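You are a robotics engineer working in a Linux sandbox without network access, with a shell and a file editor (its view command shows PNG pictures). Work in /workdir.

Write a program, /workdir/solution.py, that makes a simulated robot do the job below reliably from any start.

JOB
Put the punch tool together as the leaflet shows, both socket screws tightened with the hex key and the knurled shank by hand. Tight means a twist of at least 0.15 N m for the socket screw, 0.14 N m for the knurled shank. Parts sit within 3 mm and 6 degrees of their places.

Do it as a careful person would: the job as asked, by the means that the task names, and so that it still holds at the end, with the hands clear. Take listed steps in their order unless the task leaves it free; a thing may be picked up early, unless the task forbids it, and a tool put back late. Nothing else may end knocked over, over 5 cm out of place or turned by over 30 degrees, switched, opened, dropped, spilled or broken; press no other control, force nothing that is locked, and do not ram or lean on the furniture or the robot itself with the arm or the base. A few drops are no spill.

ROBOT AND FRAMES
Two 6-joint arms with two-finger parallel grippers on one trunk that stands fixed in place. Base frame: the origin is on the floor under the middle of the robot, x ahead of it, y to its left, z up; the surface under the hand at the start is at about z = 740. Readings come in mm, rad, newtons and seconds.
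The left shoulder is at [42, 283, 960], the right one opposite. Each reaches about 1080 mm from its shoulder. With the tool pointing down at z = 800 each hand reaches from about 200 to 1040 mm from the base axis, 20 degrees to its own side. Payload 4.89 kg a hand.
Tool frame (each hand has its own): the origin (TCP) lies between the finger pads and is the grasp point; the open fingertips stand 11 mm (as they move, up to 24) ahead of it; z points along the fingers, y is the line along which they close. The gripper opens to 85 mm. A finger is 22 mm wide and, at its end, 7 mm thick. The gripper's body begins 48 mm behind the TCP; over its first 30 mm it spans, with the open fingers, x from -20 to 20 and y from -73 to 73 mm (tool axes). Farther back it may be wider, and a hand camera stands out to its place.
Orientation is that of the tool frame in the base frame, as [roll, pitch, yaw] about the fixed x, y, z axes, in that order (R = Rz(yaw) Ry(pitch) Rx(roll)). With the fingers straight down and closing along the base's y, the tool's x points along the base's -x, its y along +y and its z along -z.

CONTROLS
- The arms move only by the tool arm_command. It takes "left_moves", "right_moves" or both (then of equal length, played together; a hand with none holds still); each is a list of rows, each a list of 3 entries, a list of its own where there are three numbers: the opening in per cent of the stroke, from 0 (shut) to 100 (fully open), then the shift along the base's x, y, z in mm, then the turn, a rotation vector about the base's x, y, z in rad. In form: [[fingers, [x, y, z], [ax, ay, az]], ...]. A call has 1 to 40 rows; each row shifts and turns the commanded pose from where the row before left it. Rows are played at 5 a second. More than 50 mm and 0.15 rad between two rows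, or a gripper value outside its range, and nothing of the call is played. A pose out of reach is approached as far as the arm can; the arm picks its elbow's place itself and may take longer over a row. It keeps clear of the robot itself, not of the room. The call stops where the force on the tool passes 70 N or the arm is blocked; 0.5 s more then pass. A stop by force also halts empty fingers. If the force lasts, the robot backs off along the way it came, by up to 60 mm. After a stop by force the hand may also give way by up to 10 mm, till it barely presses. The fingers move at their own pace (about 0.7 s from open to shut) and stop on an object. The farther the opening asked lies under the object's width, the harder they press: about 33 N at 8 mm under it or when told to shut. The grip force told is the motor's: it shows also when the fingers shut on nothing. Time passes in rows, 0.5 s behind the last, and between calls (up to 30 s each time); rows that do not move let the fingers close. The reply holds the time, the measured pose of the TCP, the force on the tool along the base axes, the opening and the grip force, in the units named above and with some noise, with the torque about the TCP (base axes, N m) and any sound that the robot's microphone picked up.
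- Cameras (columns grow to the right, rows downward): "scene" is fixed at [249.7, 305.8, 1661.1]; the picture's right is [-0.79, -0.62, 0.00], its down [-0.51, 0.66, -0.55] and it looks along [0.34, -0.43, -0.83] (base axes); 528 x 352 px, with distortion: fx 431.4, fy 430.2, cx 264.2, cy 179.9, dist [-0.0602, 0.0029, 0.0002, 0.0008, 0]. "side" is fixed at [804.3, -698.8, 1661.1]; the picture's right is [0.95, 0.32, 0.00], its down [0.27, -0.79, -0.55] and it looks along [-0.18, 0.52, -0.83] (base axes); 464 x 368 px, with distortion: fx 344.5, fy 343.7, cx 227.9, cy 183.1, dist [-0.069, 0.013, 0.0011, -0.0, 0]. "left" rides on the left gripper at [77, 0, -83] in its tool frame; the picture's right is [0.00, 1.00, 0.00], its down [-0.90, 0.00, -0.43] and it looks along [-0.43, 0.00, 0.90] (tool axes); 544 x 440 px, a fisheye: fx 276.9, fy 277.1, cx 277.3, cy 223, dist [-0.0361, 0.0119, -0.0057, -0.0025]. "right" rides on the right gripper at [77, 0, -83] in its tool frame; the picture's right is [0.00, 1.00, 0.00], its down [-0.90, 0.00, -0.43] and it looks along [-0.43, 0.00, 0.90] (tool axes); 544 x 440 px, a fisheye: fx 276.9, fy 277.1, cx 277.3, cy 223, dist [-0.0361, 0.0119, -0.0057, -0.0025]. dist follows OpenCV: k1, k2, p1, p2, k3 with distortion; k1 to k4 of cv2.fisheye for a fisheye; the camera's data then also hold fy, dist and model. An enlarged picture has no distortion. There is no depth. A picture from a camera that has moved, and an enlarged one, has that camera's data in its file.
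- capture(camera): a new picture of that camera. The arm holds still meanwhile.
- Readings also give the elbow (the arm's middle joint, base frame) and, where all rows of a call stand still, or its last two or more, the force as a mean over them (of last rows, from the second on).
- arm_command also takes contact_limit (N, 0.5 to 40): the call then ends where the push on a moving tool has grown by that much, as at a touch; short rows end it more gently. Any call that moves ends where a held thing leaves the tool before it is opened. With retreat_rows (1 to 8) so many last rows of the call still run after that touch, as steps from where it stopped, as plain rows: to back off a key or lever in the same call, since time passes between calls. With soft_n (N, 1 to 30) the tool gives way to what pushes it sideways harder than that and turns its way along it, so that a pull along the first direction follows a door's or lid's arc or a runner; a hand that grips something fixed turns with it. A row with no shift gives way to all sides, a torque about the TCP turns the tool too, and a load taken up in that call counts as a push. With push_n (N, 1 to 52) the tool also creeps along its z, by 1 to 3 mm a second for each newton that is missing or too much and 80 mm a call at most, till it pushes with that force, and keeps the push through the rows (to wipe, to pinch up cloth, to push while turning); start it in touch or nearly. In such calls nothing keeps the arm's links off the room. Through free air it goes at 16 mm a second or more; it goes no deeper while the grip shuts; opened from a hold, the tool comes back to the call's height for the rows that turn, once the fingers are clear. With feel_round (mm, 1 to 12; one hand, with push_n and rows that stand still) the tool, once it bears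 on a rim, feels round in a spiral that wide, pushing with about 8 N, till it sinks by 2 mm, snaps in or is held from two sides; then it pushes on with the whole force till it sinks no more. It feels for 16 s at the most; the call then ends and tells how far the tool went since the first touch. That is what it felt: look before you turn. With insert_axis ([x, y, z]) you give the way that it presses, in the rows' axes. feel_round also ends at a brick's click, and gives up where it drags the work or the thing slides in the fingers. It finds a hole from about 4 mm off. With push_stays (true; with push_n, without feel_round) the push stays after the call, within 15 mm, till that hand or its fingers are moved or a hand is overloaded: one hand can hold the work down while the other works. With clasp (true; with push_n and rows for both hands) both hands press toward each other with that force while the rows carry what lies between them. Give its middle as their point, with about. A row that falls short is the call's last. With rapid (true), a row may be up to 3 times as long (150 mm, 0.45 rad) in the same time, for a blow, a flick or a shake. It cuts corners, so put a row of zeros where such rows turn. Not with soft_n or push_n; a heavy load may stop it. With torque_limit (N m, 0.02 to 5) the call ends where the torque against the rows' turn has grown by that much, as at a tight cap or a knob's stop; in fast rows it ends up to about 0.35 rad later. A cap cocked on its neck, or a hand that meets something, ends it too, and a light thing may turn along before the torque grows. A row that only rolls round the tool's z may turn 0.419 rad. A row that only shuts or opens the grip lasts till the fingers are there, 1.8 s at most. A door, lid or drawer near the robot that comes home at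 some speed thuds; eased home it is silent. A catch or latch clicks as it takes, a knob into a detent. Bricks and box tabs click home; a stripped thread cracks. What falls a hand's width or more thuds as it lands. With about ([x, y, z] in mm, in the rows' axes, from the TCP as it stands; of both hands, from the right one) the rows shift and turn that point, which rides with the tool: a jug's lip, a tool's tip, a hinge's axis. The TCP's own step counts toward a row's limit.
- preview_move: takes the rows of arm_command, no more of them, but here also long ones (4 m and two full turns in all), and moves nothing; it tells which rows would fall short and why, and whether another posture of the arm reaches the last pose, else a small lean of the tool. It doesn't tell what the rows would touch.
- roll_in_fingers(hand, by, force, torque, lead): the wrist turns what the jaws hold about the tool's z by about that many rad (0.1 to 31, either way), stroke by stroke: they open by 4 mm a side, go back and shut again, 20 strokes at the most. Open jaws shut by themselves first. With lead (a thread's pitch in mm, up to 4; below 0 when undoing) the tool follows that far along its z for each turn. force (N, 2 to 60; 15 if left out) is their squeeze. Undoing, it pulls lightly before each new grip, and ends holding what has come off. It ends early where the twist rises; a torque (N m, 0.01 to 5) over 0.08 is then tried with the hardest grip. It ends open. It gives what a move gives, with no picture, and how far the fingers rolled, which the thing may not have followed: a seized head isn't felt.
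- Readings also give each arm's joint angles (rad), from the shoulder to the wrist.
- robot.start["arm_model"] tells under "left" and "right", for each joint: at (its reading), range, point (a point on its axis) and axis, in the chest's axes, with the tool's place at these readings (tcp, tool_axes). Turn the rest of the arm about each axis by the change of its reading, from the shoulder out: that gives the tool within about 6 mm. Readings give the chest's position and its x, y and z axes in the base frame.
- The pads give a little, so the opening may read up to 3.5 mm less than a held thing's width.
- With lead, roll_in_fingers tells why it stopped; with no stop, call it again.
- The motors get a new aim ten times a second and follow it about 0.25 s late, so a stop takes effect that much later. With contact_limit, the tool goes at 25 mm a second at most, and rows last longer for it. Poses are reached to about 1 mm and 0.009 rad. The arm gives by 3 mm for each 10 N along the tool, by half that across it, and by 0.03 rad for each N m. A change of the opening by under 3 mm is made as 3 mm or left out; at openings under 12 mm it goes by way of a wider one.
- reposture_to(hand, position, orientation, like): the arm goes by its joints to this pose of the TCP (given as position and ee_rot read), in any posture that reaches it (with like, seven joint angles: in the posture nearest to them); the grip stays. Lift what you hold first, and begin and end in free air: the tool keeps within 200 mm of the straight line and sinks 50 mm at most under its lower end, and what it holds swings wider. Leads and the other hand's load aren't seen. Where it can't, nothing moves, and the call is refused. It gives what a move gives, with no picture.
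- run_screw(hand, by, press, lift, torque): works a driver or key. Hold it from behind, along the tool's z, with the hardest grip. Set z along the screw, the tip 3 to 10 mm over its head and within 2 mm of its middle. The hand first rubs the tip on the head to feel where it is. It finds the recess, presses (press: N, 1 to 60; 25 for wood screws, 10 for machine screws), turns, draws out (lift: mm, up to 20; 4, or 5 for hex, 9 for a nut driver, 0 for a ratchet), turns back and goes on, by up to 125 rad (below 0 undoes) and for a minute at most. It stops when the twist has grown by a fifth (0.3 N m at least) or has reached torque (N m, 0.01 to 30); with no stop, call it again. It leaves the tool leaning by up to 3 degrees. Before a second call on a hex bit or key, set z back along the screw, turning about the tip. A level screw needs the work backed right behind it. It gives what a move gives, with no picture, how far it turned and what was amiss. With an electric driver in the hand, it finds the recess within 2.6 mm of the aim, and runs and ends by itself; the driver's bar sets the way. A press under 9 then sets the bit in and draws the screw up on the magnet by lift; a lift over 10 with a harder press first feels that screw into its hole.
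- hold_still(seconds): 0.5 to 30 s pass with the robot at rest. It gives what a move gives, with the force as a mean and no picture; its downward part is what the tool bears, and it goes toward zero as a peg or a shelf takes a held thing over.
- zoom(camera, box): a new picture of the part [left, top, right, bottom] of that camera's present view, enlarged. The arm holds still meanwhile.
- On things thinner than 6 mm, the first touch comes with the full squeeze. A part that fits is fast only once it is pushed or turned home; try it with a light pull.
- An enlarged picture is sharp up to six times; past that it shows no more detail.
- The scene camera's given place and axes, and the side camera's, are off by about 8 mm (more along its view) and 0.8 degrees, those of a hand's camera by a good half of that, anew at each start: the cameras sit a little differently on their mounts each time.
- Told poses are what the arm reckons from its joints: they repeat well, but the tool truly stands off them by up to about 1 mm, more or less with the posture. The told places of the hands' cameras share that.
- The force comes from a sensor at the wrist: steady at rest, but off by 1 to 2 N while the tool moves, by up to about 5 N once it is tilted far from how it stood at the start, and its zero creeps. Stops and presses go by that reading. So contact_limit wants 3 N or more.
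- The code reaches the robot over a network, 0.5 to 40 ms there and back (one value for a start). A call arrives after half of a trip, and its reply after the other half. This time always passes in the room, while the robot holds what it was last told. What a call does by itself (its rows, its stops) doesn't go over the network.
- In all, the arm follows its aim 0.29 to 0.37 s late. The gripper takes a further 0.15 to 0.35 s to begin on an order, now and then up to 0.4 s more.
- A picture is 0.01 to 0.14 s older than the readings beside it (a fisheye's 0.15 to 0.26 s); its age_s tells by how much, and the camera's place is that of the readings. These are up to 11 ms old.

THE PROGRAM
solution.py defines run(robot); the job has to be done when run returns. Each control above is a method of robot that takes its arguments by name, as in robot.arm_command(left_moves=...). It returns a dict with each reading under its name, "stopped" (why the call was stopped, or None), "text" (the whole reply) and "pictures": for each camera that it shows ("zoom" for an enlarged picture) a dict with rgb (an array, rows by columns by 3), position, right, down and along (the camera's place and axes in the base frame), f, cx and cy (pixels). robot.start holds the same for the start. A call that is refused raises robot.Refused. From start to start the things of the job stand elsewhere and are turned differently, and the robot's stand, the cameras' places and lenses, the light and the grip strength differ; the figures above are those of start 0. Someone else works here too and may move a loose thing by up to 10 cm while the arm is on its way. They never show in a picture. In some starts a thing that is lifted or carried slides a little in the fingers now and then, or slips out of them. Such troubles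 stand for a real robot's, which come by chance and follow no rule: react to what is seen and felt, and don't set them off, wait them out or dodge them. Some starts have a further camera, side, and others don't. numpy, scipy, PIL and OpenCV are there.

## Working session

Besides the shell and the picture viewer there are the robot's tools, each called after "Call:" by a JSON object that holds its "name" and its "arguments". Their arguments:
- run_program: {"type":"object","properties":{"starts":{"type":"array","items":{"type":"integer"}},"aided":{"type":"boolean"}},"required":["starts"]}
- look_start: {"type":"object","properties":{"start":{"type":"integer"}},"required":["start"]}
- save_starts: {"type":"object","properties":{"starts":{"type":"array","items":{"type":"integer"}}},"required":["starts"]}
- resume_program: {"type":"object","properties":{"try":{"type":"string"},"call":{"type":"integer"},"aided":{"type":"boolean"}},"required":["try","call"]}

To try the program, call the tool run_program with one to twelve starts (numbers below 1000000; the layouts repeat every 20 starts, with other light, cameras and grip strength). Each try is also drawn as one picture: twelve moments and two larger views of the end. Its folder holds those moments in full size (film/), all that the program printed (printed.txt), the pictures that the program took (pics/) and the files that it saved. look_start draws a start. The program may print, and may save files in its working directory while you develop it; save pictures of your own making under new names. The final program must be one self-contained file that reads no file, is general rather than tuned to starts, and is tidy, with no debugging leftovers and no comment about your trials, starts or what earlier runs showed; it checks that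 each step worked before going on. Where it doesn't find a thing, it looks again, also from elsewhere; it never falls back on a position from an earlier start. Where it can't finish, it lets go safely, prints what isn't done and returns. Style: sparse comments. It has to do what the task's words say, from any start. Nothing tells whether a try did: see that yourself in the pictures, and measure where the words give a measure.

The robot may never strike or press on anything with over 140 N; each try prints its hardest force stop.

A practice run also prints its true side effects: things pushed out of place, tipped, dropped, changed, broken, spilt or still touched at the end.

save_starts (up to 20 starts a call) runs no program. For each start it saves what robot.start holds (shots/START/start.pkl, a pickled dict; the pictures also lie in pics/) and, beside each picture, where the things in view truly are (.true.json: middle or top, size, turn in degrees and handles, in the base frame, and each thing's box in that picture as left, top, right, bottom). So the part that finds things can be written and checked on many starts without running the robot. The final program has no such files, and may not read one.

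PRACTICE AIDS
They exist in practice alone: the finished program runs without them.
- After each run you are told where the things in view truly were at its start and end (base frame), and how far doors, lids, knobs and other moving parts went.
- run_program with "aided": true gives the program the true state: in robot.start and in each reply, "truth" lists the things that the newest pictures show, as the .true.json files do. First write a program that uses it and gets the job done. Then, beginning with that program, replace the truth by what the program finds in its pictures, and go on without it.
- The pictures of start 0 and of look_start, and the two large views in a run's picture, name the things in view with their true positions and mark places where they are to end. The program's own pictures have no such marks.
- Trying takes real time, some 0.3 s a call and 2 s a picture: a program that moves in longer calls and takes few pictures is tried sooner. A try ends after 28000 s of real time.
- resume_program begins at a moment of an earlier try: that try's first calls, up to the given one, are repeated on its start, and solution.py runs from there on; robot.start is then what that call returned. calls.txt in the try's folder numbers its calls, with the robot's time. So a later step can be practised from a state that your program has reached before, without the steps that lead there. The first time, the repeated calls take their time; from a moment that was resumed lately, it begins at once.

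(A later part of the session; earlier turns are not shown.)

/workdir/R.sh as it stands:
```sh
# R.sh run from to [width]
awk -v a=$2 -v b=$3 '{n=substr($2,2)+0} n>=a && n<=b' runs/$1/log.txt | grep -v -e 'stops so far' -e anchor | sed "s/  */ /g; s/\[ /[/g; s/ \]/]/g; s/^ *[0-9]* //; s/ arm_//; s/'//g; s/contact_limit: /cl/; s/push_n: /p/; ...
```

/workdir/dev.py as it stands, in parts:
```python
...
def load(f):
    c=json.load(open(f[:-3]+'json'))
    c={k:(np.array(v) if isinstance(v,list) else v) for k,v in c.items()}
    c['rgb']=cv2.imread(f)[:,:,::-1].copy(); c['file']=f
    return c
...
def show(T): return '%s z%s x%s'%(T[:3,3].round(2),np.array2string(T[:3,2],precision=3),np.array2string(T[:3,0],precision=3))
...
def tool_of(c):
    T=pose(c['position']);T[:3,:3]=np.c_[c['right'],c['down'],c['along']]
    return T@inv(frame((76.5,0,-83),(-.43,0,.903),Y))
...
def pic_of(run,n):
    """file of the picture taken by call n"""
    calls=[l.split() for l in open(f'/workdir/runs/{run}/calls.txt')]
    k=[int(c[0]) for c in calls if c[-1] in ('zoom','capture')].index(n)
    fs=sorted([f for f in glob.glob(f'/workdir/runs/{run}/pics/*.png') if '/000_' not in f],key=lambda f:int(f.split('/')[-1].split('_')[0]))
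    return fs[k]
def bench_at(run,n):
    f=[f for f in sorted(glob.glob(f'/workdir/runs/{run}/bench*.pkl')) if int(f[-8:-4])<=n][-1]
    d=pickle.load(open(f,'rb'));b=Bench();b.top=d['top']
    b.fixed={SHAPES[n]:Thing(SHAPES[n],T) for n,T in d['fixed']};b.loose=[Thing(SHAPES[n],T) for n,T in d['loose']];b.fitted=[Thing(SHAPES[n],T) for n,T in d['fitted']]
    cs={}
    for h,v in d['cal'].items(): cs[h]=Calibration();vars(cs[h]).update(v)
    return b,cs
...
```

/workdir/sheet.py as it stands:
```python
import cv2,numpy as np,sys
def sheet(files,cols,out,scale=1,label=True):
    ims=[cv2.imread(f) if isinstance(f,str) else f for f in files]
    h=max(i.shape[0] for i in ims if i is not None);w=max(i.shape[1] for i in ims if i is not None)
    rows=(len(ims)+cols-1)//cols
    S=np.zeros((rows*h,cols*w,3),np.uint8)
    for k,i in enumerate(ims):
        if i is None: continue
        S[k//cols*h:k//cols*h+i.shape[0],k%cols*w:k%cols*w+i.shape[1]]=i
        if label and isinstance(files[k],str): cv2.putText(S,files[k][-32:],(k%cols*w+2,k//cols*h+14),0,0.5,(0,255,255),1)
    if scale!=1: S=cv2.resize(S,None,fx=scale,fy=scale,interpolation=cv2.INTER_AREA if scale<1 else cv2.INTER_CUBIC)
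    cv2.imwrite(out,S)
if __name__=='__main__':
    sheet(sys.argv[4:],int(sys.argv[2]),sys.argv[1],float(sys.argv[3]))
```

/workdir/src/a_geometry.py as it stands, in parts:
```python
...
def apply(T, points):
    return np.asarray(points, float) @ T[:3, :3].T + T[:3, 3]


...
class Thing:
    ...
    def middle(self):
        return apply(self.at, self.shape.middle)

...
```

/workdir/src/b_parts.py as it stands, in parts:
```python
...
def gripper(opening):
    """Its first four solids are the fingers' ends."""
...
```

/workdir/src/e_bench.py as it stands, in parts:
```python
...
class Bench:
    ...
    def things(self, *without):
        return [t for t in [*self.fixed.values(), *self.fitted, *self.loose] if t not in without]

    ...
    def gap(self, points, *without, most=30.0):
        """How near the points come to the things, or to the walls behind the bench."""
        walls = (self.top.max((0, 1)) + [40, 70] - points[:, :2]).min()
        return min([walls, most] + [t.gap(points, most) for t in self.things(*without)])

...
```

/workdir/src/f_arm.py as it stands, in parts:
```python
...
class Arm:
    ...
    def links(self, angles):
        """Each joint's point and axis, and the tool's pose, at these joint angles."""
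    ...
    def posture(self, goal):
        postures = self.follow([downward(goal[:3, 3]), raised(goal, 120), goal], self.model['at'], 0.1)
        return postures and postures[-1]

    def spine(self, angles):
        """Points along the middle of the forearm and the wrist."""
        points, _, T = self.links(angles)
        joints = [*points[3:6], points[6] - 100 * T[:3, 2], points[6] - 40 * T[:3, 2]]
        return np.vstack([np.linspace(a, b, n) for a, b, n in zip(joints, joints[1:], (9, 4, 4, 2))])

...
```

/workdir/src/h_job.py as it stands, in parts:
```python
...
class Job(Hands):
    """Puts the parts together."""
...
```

View /tmp/s.png

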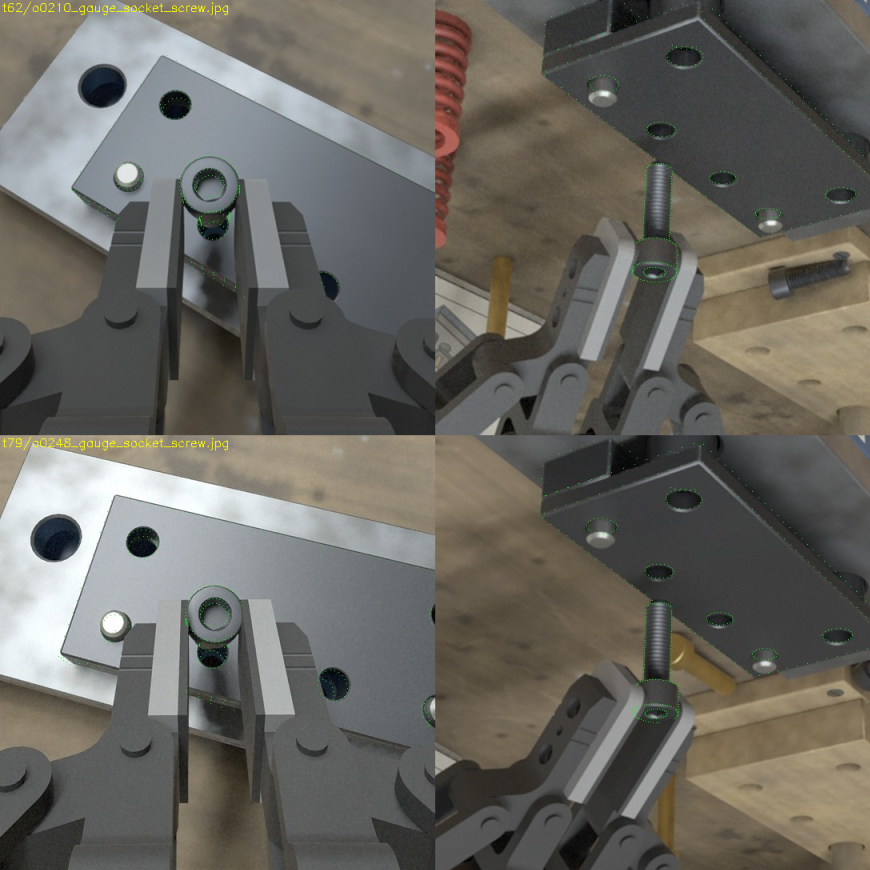

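```bash
cd /workdir
python3 - <<'EOF'
from dev import *
class R: start=pickle.load(open('shots/5/start.pkl','rb'))
j=Job(R);a=j.arms[0];b,cs=bench_at('022_start65',208)
f=pic_of('022_start65',211);T=tool_of(load(f));print(show(T))
q=a.posture(T);print(q);p,ax,_=a.links(q);print(p[3:].round());print(apply(inv(T),p[4:]).round())
for t in b.things():
    g=t.gap(apply(T,gripper(27).skin),60),t.gap(a.spine(q),150)
    if g[0]<60 or g[1]<150: print(t.shape.name,t.middle.round(),np.round(g))
EOF
sh R.sh 022_start68 227 232 120| grep -v -e search -e spott; sh R.sh 022_start68 227 380 150 | grep -e examine -e plan_grasp | sed 's/<socket screw//; s/plan_grasp.*= /   G /' | paste - - | cut -c1-130;  sh R.sh 022_start62 660 700 120| grep -A14 'gauge <' | head -22
```

```text
[638.26 -40.34 770.82] z[ 0.108 -0.463 -0.88 ] x[-0.201  0.857 -0.475]
[ 0.36  0.78  0.    1.69  2.76  1.16 -0.92]
[[ 337.  309. 1263.]
 [ 565.  225.  955.]
 [ 521.  106.  955.]
 [ 622.   26.  896.]]
[[ 154.  -11. -293.]
 [  61.  -81. -243.]
 [   1.   -1. -143.]]
base [ 559. -150.  754.] [ 11. 150.]
rack [640. 115. 756.] [ 23. 150.]
hex key [518. 242. 824.] [60. 64.]
dowel pin [615. 139. 774.] [ 44. 150.]
socket screw [614.  90. 772.] [ 13. 147.]
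guide pillar [665. 190. 809.] [ 60. 135.]
guide pillar [665. 139. 809.] [ 45. 120.]
round punch [706.  56. 764.] [ 35. 150.]
round punch [702.  26. 764.] [ 16. 150.]
socket screw [640. -60. 744.] [  4. 150.]
#227 examine <socket screw [715.5 279.4 742.2] z[-0.645 -0.747 0.162]> 0.54
#227 plan_grasp left <socket screw [715.5 279.4 742.2] z[-0.645 -0.747 0.162]> = None
#227 >drag left <socket screw [715.5 279.4 742.2] z[-0.645 -0.747 0.162]>
#228 . l 2 [714.6 254.3 900.5] F [-0.6 0.4 0.4] Tz 0.00 op 85.0 
#229 . l 29 [698.7 256.7 792.6] F [0.1 0.4 0.7] Tz 0.01 op 0.0 
#230 . l 5 {cl4} [699.4 258. 777.2] F [-0.4 0.1 1.3] Tz 0.00 op 0.0 st 5 : the force on the tool changed by as much as w
#231 . l 9 {p4} [720.4 270.6 773.3] F [-0.2 0.6 0.8] Tz 0.00 op 0.0 
#232 . l 5 [720.8 270.7 813.6] F [-0.4 0.6 0.4] Tz 0.00 op 0.0 
#232 drag = None
#232 >look_again 0
#227 examine  [715.5 279.4 742.2] z[-0.645 -0.747 0.162]> 0.54	#227    G None
#245 examine  [715.4 279.7 742.] z[-0.646 -0.746 0.162]> 0.56	#245    G None
#263 examine  [715.7 279.5 742.2] z[-0.648 -0.743 0.166]> 0.56	#263    G None
#281 examine  [715.9 279.6 742.2] z[-0.647 -0.745 0.164]> 0.56	#281    G None
#299 examine  [716.5 280.3 741.3] z[-0.649 -0.744 0.159]> 0.50	#299    G None
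#317 examine  [725.1 287.2 742.3] z[-0.585 -0.795 0.161]> 0.61	#317    G ([717. 276.2 766.8] z[-0.096 -0.13 -0.987], 35.00, 14)
#332 examine  [523.5 526.4 742.3] z[0.069 0.985 0.156]> 0.54	#332    G ([525.8 559.7 766.8] z[0.011 0.156 -0.988], 13, 14)
#346 examine  [523.3 537.2 742.7] z[0.057 0.987 0.153]> 0.56	#346    G ([525.2 570.6 767.1] z[0.009 0.152 -0.988], 13, 14)
#360 examine  [524.2 538. 742.3] z[0.034 0.988 0.152]> 0.54	#360    G ([525.4 571.5 766.6] z[0.005 0.152 -0.988], 13, 14)
#375 examine  [524.2 537.4 742.8] z[0.032 0.987 0.157]> 0.56	#375    G ([525.3 570.8 767.3] z[0.005 0.157 -0.988], 13, 14)
#667 gauge <round punch [-0.4 2.8 67.3] z[-0.007 -0.053 -0.999]>
#668 . l 3 [599.1 -198.1 904.3] F [0.8 0.1 -0.8] Tz 0.02 op 13.6 
#670 search round punch 2 d [0.2 0.2 -0.] a 0.004 s 0.61
#670 gauge <round punch [-0.4 3.1 67.3] z[-0.009 -0.056 -0.998]>
#671 . l 3 [598.9 -198.2 895.6] F [0.7 0.3 -0.8] Tz 0.03 op 13.6 
#672 . l 12 {cl4} [599.2 -198.1 855.1] F [1.4 0. 0.4] Tz 0.02 op 13.6 st 12 : the force on the tool changed by as much a
#673 . l 2 {cl8} [599.3 -198.1 855.] F [1.1 -0.2 0.4] Tz 0.02 op 13.6 st 2 : the force on the tool changed by as much as
#674 . l 6 {p8} [599.5 -198.2 855.] F [0.1 1.2 7.2] Tz 0.03 op 13.6 
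#675 . l 7 {p14} [599.4 -198.2 855.] F [1.6 1.8 14.4] Tz 0.03 op 13.6 
#676 . l 6 {p16} [600. -198.1 854.6] F [0.5 1.4 15.9] Tz 0.02 op 13.6 
#677 . l 1 [599.2 -197.3 854.7] F [2.4 -1.3 3.2] Tz 0.04 op 13.6 
#677 lower left [599.1 -198.1 850.3] z[-0.044 -0.036 -0.998] 1.50 = 4.21
#678 . l 1 [599.2 -197.3 854.7] F [0.8 0.4 -0.6] Tz 0.03 op 23.5 
#679 . l 4 [599. -196.7 882.8] F [0.7 0.4 -1.1] Tz 0.03 op 23.5 
#679 insert left [599. -199.4 783.] z[0. 0. 1.] 42 = 4.21
#680 . l 1 [598.9 -196.9 891.4] F [0.8 0.2 -1.] Tz 0.02 op 23.5 
#681 . l 14 [598.5 -199.3 868.7] F [0.9 0.5 -0.6] Tz 0.03 op 0.0 
#682 . l 1 [598.5 -199.3 868.8] F [0.6 0.5 -0.5] Tz 0.04 op 0.0 
```

```bash
cd /workdir && wc -l src/*.py && cat ed.py
```

```text
  235 src/a_geometry.py
   71 src/b_parts.py
  263 src/c_vision.py
  106 src/d_survey.py
  195 src/e_bench.py
  170 src/f_arm.py
  333 src/g_handling.py
  285 src/h_job.py
   94 src/z_debug.py
 1752 total
def edit(p,*pairs):
    p=[f for f in __import__('glob').glob(f'/workdir/src/{p}_*.py')][0];s=open(p).read()
    for a,b in zip(pairs[::2],pairs[1::2]):
        assert s.count(a)==1,(p,s.count(a),a)
        s=s.replace(a,b)
    open(p,'w').write(s)
```

```bash
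cd /workdir && cat src/a_geometry.py src/b_parts.py
```

```text
"""Assembles the punch tool. Lengths are in mm, angles in rad, poses are 4 x 4 matrices."""
import functools
import itertools

import cv2
import numpy as np
from numpy.linalg import inv, norm
from scipy.spatial.transform import Rotation

PI = np.pi
X, Y, Z = np.eye(3)
HANDS = ('left', 'right')
TABLE = 740.0


# ---------------------------------------------------------------- geometry

def pose(place=(0, 0, 0), turn=(0, 0, 0)):
    T = np.eye(4)
    T[:3, :3] = cv2.Rodrigues(np.array(turn, float))[0]
    T[:3, 3] = place
    return T


def apply(T, points):
    return np.asarray(points, float) @ T[:3, :3].T + T[:3, 3]


def unit(v):
    return v / (norm(v, axis=-1, keepdims=True) + 1e-12)


def frame(place, z, x=X):
    """The pose with this z axis whose x axis is nearest to x."""
    z = unit(np.asarray(z, float))
    y = np.cross(z, x)
    y = unit(y if norm(y) > 1e-6 else np.cross(z, np.roll(x, 1)))
    T = pose(place)
    T[:3, :3] = np.c_[np.cross(y, z), y, z]
    return T


def downward(place, yaw=0.0):
    """The tool's pose with the fingers straight down and the camera facing that way."""
    return frame(place, -Z, -heading(yaw))


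def turn_between(A, B):
    return Rotation.from_matrix(B[:3, :3] @ A[:3, :3].T).as_rotvec()


def turned_about(point, turn):
    return pose(point, turn) @ pose(-np.asarray(point, float))


def heading(angle):
    return np.array([np.cos(angle), np.sin(angle), 0.0])


def bearing(v):
    return np.arctan2(v[1], v[0])


def angle_between(a, b):
    return np.arctan2(norm(np.cross(a, b)), a @ b)


def steps(a, b, step):
    n = max(1, int(round(abs(b - a) / step)))
    return a + (b - a) * (np.arange(n) + 0.5) / n


def between(A, B, step, turn):
    """Poses on the straight way from A to B, without A."""
    shift, spin = B[:3, 3] - A[:3, 3], turn_between(A, B)
    shares = np.linspace(0, 1, int(max(norm(shift) / step, norm(spin) / turn)) + 2)[1:]
    return [pose(k * shift) @ turned_about(A[:3, 3], k * spin) @ A for k in shares]


def densely(path, step=25.0, turn=0.2):
    return [path[0]] + [T for A, B in zip(path, path[1:]) for T in between(A, B, step, turn)]


def raised(T, by):
    return pose(Z * by) @ T


def rectangle(low, high):
    return cv2.convexHull(np.float32(list(itertools.product(*zip(low[:2], high[:2])))))


def outside(*beyond):
    """The signed distance from a body, given how far a point lies beyond each of its faces."""
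    return np.sqrt(sum(np.maximum(b, 0) ** 2 for b in beyond)) + np.minimum(functools.reduce(np.maximum, beyond), 0)


class Box:
    def __init__(self, low, high, at=None):
        self.half = (np.array(high, float) - low) / 2
        self.at = (pose() if at is None else at) @ pose(low + self.half)
        self.back = inv(self.at)

    def distance(self, points):
        p = apply(self.back, points)
        return outside(*(abs(p[..., i]) - self.half[i] for i in range(3)))

    def edges(self, eye, step):
        points, tangents = [], []
        for i, a, b in itertools.product(range(3), (-1, 1), (-1, 1)):
            along = np.eye(3)[i]
            s = steps(-self.half[i], self.half[i], 2.5 * step)[:, None]
            points.append(np.roll([0, a, b], i) * self.half + s * along)
            tangents.append(0 * s + along)
        return apply(self.at, np.vstack(points)), np.vstack(tangents) @ self.at[:3, :3].T


class Cylinder:
    """Along z. A negative chamfer flares outward, as at the mouth of a hole."""

    def __init__(self, radius, low, high, chamfer=0.0, at=None):
        self.radius, self.low, self.high, self.chamfer = radius, low, high, chamfer
        self.half = np.array([radius, radius, (high - low) / 2])
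        self.at = (pose() if at is None else at) @ pose(Z * (low + high) / 2)
        self.back = inv(self.at)

    def distance(self, points):
        p = apply(self.back, points)
        side = np.hypot(p[..., 0], p[..., 1]) - self.radius
        end = abs(p[..., 2]) - self.half[2]
        if self.chamfer < 0:
            return np.maximum(np.minimum(side, (side - end + self.chamfer) * 0.707), end - 2)
        return np.maximum(outside(side, end), (side + end + self.chamfer) * 0.707)

    def edges(self, eye, step):
        r, h, c = self.radius, self.half[2], self.chamfer
        rings = [(r - c, h), (r, h - abs(c))] if abs(c) > 0.35 else [(r - c / 2, h - abs(c) / 2)]
        t = steps(0, 2 * PI, min(0.3, step / r))
        out, along = np.c_[np.cos(t), np.sin(t), 0 * t], np.c_[-np.sin(t), np.cos(t), 0 * t]
        points = [out * radius + Z * z * side for radius, z in rings for side in (-1, 1)]
        tangents = [along] * len(points)
        e = apply(self.back, eye)
        if c >= 0 and norm(e[:2]) > r:
            s = steps(c - h, h - c, step)[:, None]
            for side in (-1, 1):
                angle = np.arctan2(e[1], e[0]) + side * np.arccos(r / norm(e[:2]))
                points.append(r * heading(angle) + s * Z)
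                tangents.append(0 * s + Z)
        return apply(self.at, np.vstack(points)), np.vstack(tangents) @ self.at[:3, :3].T


def hole(radius, low, high, x=0.0, y=0.0, chamfer=0.01):
    return Cylinder(radius, low, high, -chamfer, pose((x, y, 0)))


class Shape:
    def __init__(self, name, solids, holes=(), colour=None, step=None):
        self.name, self.solids, self.holes, self.colour = name, solids, list(holes), colour
        signs = np.array(list(itertools.product((-1, 1), repeat=3)))
        corners = [apply(s.at, signs * s.half) for s in solids]
        self.low, self.high = np.min(corners, (0, 1)), np.max(corners, (0, 1))
        self.middle = (self.low + self.high) / 2
        self.size, self.bounds = self.high - self.low, Box(self.low, self.high)
        self.round = all(isinstance(s, Cylinder) and s.at[2, 2] == 1 for s in solids)
        self.step = step or float(np.clip(norm(self.size) / 60, 0.8, 1.5))
        self.depths = np.r_[np.geomspace(0.5, 12, 9), np.arange(17, min(140, norm(self.size)), 7)][:, None]

    def skin(self):
        return np.vstack(self.skins)

    def skins(self):
        """Points all over the surface of each solid."""
        found = []
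        for solid in self.solids:
            step = np.clip(0.7 * solid.half.min() + 0.02 * solid.half.max(), 3, 7)
            p = np.array(list(itertools.product(*(np.linspace(-h, h, int(2 * h / step) + 2) for h in solid.half))))
            p = p[(abs(p) > solid.half - 1e-6).any(1)]
            if isinstance(solid, Cylinder):
                p[:, :2] *= solid.radius / np.maximum(solid.radius, norm(p[:, :2], axis=1, keepdims=True))
            found.append(apply(solid.at, p))
        return found

    def distance(self, points, hollow=False):
        d = np.min([s.distance(points) for s in self.solids], 0)
        for h in self.holes if hollow else ():
            d = np.maximum(d, -h.distance(points))
        return d

    def outline(self, eye):
        """Points on the edges that show from the eye, with their tangents and weights."""
        found = [s.edges(eye, self.step) for s in self.solids + self.holes]
        points, tangents = (np.vstack(v) for v in zip(*found))
        sight = unit(eye - points)
        rays = points[:, None] + sight[:, None] * self.depths
        seen = self.distance(rays, hollow=True).min(1) > -0.03
        return points[seen], tangents[seen], norm(np.cross(sight, tangents), axis=1)[seen]


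class Thing:
    def __init__(self, shape, at):
        self.shape, self.at = shape, at

    def __iter__(self):
        return iter((self.shape, self.at))

    @property
    def middle(self):
        return apply(self.at, self.shape.middle)

    @property
    def skin(self):
        return apply(self.at, self.shape.skin)

    @property
    def axes(self):
        return self.at @ pose(self.shape.middle)

    @property
    def lying(self):
        return abs(self.at[2, 2]) < 0.8

    @property
    def dots(self):
        return self.skin[::len(self.shape.skin) // 25 + 1]

    def reversed(self):
        """The same thing the other way round."""
        return Thing(self.shape, self.at @ turned_about(self.shape.middle, PI * (X if self.shape.round else Z)))

    def gap(self, points, most=30.0, hollow=False):
        """How near the points come to the thing."""
        local = apply(inv(self.at), points)
        local = local[(abs(local - self.shape.middle) < self.shape.size / 2 + max(most, 0)).all(1)]
        return self.shape.distance(local, hollow).min(initial=most) if len(local) else most


# ---------------------------------------------------------------- the parts

def pair(radius, low, high, x, y, chamfer=0.01):
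    return [hole(radius, low, high, x, side * y, chamfer) for side in (-1, 1)]


BASE = Shape('base', [Box((-42, -105, 0), (42, 105, 28))],
             pair(8.15, 6, 28, -8, 82, 1) + pair(10.15, 14, 28, -8, 48, 1)
             + pair(4.15, 14, 28, 20, 48, 1) + pair(4.15, 14, 28, 20, 18, 1), 'grey')
DOWEL = Shape('dowel pin', [Cylinder(4, 0, 38, 1)], colour='grey')
BUTTON = Shape('die button', [Cylinder(10, 0, 24, 1)], [hole(4.5, 0, 24)], 'grey')
STRIPPER = Shape('stripper plate', [Box((-27, -62, 13), (27, 62, 19)), Box((3, -62, 0), (27, 62, 13))],
                 pair(5, 13, 19, -13, 48) + pair(4.3, 0, 19, 15, 48) + pair(4.3, 0, 19, 15, 18), 'grey')
SCREW = Shape('socket screw', [Cylinder(3.9, 0, 27, 0.3), Cylinder(6.5, 27, 35, 0.3)], [hole(3.2, 31, 35)], 'grey')
PILLAR = Shape('guide pillar', [Cylinder(8, 0, 110, 2)], colour='grey')
SPRING = Shape('die spring', [Cylinder(12.8, 0, 41)], [hole(8.75, 0, 41)], 'red')
BUSH = Shape('guide bush', [Cylinder(14, 0, 4, 0.5), Cylinder(11, 3, 24, 0.5)], [hole(8.2, 0, 24, chamfer=0.5)], 'gold')
BAR = Shape('punch bar', [Box((-15, -100, 0), (15, 100, 12))],
            pair(11.2, 0, 12, 0, 82, 1) + pair(4.5, 0, 12, 0, 48, 1), 'grey')
PUNCH = Shape('round punch', [Cylinder(4, 0, 42), Cylinder(7, 42, 50, 0.5)], colour='gold')
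HEAD = Shape('head plate', [Box((-15, -100, 0), (15, 100, 7)), Cylinder(4.9, 6, 19, 1)], pair(8.7, 0, 7, 0, 82), 'blue')
SHANK = Shape('knurled shank', [Cylinder(13.5, 0, 13, 0.3), Cylinder(13.4, 2, 36.3, 2)], colour='grey')
RACK = Shape('rack', [Box((-45, -100, 0), (45, 100, 32)), Box((-45, -118, 0), (45, 118, 12))],
             [hole(5.2, 14, 32, x, y) for x in (-25, 25) for y in (-75, -25, 25, 75) if min(x, y) < 0]
             + [hole(9.2, 14, 32, 25, y) for y in (25, 75)])
TRESTLE = Shape('trestle', [Box((-58, -82, 0), (58, 82, 12))]
                + [Box((-46, y - 4.5, 0), (46, y + 4.5, 20)) for y in (-62, 62)])
STAND = Shape('key stand', [Box((-14, -14, 0), (14, 14, 56)), Box((-25, -30, 0), (25, 30, 12))], [hole(5.5, 14, 56)])
BLADE = Shape('blade', [Box((-2.95, -1.7, 0), (2.95, 1.7, 125), pose(turn=Z * k * PI / 3)) for k in range(3)], step=0.4)
KEY = Shape('hex key', [Cylinder(3.3, 0, 130), Cylinder(9, -42.3, 42.3, 2, pose(Z * 130, Y * PI / 2))], colour='gold')
MARGIN = Shape('lower margin of the leaflet', [Box((0, -210, 0), (30, 210, 1))], colour='grey')
SHEET = Shape('sheet', [Box((0, -210, 0), (1, 210, 297), pose(turn=Y * 0.47))])
LEAFLET = Shape('leaflet', [Box((-4, y - 36, 0), (20, y + 36, 305), pose(turn=Y * 0.47))
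                            for y in steps(-216, 216, 72)], colour='grey')

# In the leaflet's order: the part, where its foot sits on the base, and how far above that it starts to enter.
STEPS = [(shape, (x, side * y, z), entry) for shape, x, y, z, entry in (
    (DOWEL, 20, 48, 14, 14), (BUTTON, -8, 48, 14, 14), (STRIPPER, 5, 0, 28, 24), (SCREW, 20, 18, 27.5, 19.5),
    (PILLAR, -8, 82, 5, 23), (SPRING, -8, 82, 28, 87), (BUSH, -8, 82, 69, 46), (BAR, -8, 0, 73, 42),
    (PUNCH, -8, 48, 43, 42), (HEAD, -8, 0, 93, 22), (SHANK, -8, 0, 105, 7)) for side in ((-1, 1) if y else (0,))]
KIT = [shape for shape, _, _ in STEPS] + [KEY]
PRESS_FITS = (DOWEL, BUTTON, BAR)
LOOKALIKES = {DOWEL: SCREW, SCREW: DOWEL, BUTTON: SHANK}
THREAD = {SCREW: 7.5, SHANK: 5.0}
HOLE_FLOOR = 14

# The width between the pads, the height of the fingertips in a straight grip, and that of a slanted grip.
GRIPS = {DOWEL: (8, 24, 31), BUTTON: (20, 15.5, 22), STRIPPER: (54, 3, 14.5), SCREW: (13, 28, 31), PILLAR: (16, 82, 65),
         SPRING: (25, 24, 28), BUSH: (22, 9, 21), BAR: (30, -4, 1.5), PUNCH: (14, 42.5, 46), HEAD: (30, -4, 1.5),
         SHANK: (27, 17, 24), KEY: (18, 106, 100)}


def fingertip(opening):
    """How far the fingertips stand ahead of the TCP."""
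    return np.sqrt(57 ** 2 - (opening / 2 - 5) ** 2) - 32.8


@functools.cache
def gripper(opening):
    """Its first four solids are the fingers' ends."""
    h, t = opening / 2, fingertip(opening)
    finger = [((-11, h, t - 38), (11, h + 7, t)), ((-7.5, h + 7, t - 40), (7.5, h + 13, t - 6)),
              ((-15, h, t - 46), (15, h + 20, t - 38)), ((-16, h - 2, t - 60), (16, h + 33, t - 46)),
              ((-20, 0.6 * h, t - 76), (20, min(76, h + 46), t - 60)),
              ((-20, 0, -103), (20, min(76, h + 63), min(-50, t - 74)))]
    solids = [Box(low, high, pose(turn=Z * side)) for low, high in finger for side in (0, PI)]
    return Shape('gripper', solids + [Box((-20, -30, -70), (20, 30, -48)), Cylinder(39, -215, -103),
                                      Box((-58, -17, -126), (-33, 17, -86)), Box((62, -18, -122), (92, 18, -85)),
                                      Box((36, -18, -130), (101, 18, -102))])
```

```bash
cd /workdir && cat src/f_arm.py
```

```text
# ---------------------------------------------------------------- the arms

class Trouble(Exception):
    """A step has not worked."""


class Stuck(Exception):
    """Trying again has not helped."""


class Dropped(Trouble):
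    """The load has left the fingers."""


class Arm:
    """One arm with its gripper and camera. The readings are shared between both arms."""

    def __init__(self, robot, side, readings):
        self.robot, self.side, self.readings = robot, side, readings
        self.sign = 1 if side == 'left' else -1
        self.model = {k: np.array(v, float) for k, v in robot.start['arm_model'][side].items()}
        self.chest = pose(readings['chest position'])
        self.chest[:3, :3] = np.transpose(readings['chest axes'])
        self.flange = frame(self.model['tcp'], *self.model['tool_axes'][[2, 0]])
        self.calibration = Calibration()
        self.lens = View(robot.start['pictures'][side], self.calibration)
        self.camera = inv(self.tool) @ self.lens.told
        self.aim, self.asked = self.tool, 85.0
        self.held, self.gripped = None, 0.0

    def read(self, name):
        return np.array(self.readings[f'{self.side}_{name}'], float)

    @property
    def place(self):
        return self.read('position') + self.calibration.bias

    @property
    def tool(self):
        return pose(self.place, Rotation.from_euler('xyz', self.read('ee_rot')).as_rotvec())

    @property
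    def force(self):
        return self.read('contact_force')

    @property
    def opening(self):
        return float(self.read('opening'))

    @property
    def load(self):
        return Thing(self.held.shape, self.tool @ self.held.at)

    def call(self, control, **arguments):
        try:
            reply = getattr(self.robot, control)(**arguments)
        except self.robot.Refused as refusal:
            raise Trouble(f'{control} was refused: {refusal}') from None
        self.readings.update(reply)
        # The arm stops in steps of about a millimetre, so its aim is reckoned from the rows.
        miss = self.place - self.aim[:3, 3] - np.sum([row[1] for row in arguments.get(f'{self.side}_moves', ())], 0)
        self.aim = pose(-0.8 * miss * (abs(miss) < 1.2)) @ self.tool
        if self.held and self.opening < 0.85 * self.gripped - 2:
            lost, self.held = self.held, None
            raise Dropped(f'the {lost.shape.name} slipped out of the fingers')
        return reply

    def rows(self, path, step=48.0, turn=0.14, pause=0):
        """Rows that lead from the present pose through the path."""
        rows = []
        for A, B in zip([self.aim, *path], path):
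            shift, spin = B[:3, 3] - A[:3, 3], turn_between(A, B)
            n = int(max(norm(shift) / step, norm(spin) / turn)) + 1
            rows += self.still(pause * bool(rows) * (n > 1)) + [[self.asked / 0.85, (shift / n).tolist(), (spin / n).tolist()]] * n
        return rows

    def still(self, count):
        return [[self.asked / 0.85, [0, 0, 0], [0, 0, 0]]] * count

    def play(self, rows, **options):
        """Returns why the arm stopped early, if it did."""
        for first in range(0, len(rows), 40):
            stopped = self.call('arm_command', **{f'{self.side}_moves': rows[first:first + 40]}, **options)['stopped']
            if stopped:
                return stopped
        return None

    def move(self, *path, step=48.0, turn=0.14, pause=0, rest=0, **options):
        return self.play(self.rows(path, step, turn, pause) + self.still(rest), **options)

    def shift(self, by, **options):
        return self.move(pose(by) @ self.aim, **options)

    def bear(self, force, zero):
        """Pushes down with that force. The arm bends outward under it, which would jam a tight fit."""
        felt, outward = self.force - zero, heading(bearing(self.place - apply(self.chest, self.model['point'][0])))
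        aside = 0.22 * felt * (X + Y) - 0.07 * (force - felt[2]) * outward
        self.shift(aside, step=0.6, rest=5, push_n=force, insert_axis=[0, 0, -1])

    def grip(self, opening):
        self.asked = float(np.clip(opening, 0, 85))
        self.play(self.still(1))

    def is_at(self, goal):
        return norm(self.place - goal[:3, 3]) < 4 and norm(turn_between(self.tool, goal)) < 0.05

    def lens_at(self, tool):
        self.lens.told = pose(-self.calibration.bias) @ tool @ self.camera
        return self.lens

    def picture(self, point=None, radius=None):
        """The whole view, or an enlarged one of a ball about the point."""
        if point is None:
            taken = self.call('capture', camera=self.side)['pictures'][self.side]
        else:
            lens = self.lens_at(self.tool)
            size = np.array(lens.rgb.shape[1::-1])
            half = int(np.clip(radius * lens.scale(point), 45, size.min() / 2 - 1))
            centre = np.clip(lens.project(point), half, size - half).astype(int)
            box = [*(centre - half).tolist(), *(centre + half).tolist()]
            taken = self.call('zoom', camera=self.side, box=box)['pictures']['zoom']
        return View(taken, self.calibration, [Thing(gripper(round(self.opening)), self.tool)])

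    def links(self, angles):
        """Each joint's point and axis, and the tool's pose, at these joint angles."""
        T, points, axes = self.chest, [], []
        for point, axis, change in zip(self.model['point'], self.model['axis'], angles - self.model['at']):
            points.append(apply(T, point))
            axes.append(T[:3, :3] @ axis)
            T = T @ turned_about(point, axis * change)
        return np.array(points), np.array(axes), T @ self.flange

    def solve(self, goal, angles, spare):
        """The joint angles, near those given, that put the tool at the goal; None if out of reach."""
        for _ in range(8):
            points, axes, T = self.links(angles)
            error = np.r_[goal[:3, 3] - T[:3, 3], 300 * turn_between(T, goal)]
            if norm(error) < 2:
                low, high = self.model['range'].T
                inside = ((np.minimum(angles - low, high - angles) > spare) | (low == high)).all()
                return angles if inside and min(np.sin(angles[[3, 5]])) > 0.15 + spare else None
            J = np.c_[np.cross(axes, T[:3, 3] - points), 300 * axes].T
            angles = angles + J.T @ np.linalg.solve(J @ J.T + 25 * np.eye(6), error)
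        return None

    def follow(self, path, angles, spare=-0.02):
        """The joint angles along the path; None if the arm cannot follow it."""
        postures = [angles]
        for goal in densely([self.links(angles)[2], *path], 60, 0.35)[1:]:
            postures.append(self.solve(goal, postures[-1], spare))
            if postures[-1] is None:
                return None
        return postures

    def posture(self, goal):
        postures = self.follow([downward(goal[:3, 3]), raised(goal, 120), goal], self.model['at'], 0.1)
        return postures and postures[-1]

    def spine(self, angles):
        """Points along the middle of the forearm and the wrist."""
        points, _, T = self.links(angles)
        joints = [*points[3:6], points[6] - 100 * T[:3, 2], points[6] - 40 * T[:3, 2]]
        return np.vstack([np.linspace(a, b, n) for a, b, n in zip(joints, joints[1:], (9, 4, 4, 2))])

    def bulk(self, angles):
        """Balls that cover the arm and its gripper: their middles and radii."""
        spine, hand = self.spine(angles), apply(self.links(angles)[2], gripper(85).skin[::40])
        return np.vstack([spine, hand]), np.r_[np.full(len(spine), 65), np.full(len(hand), 25)]
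```

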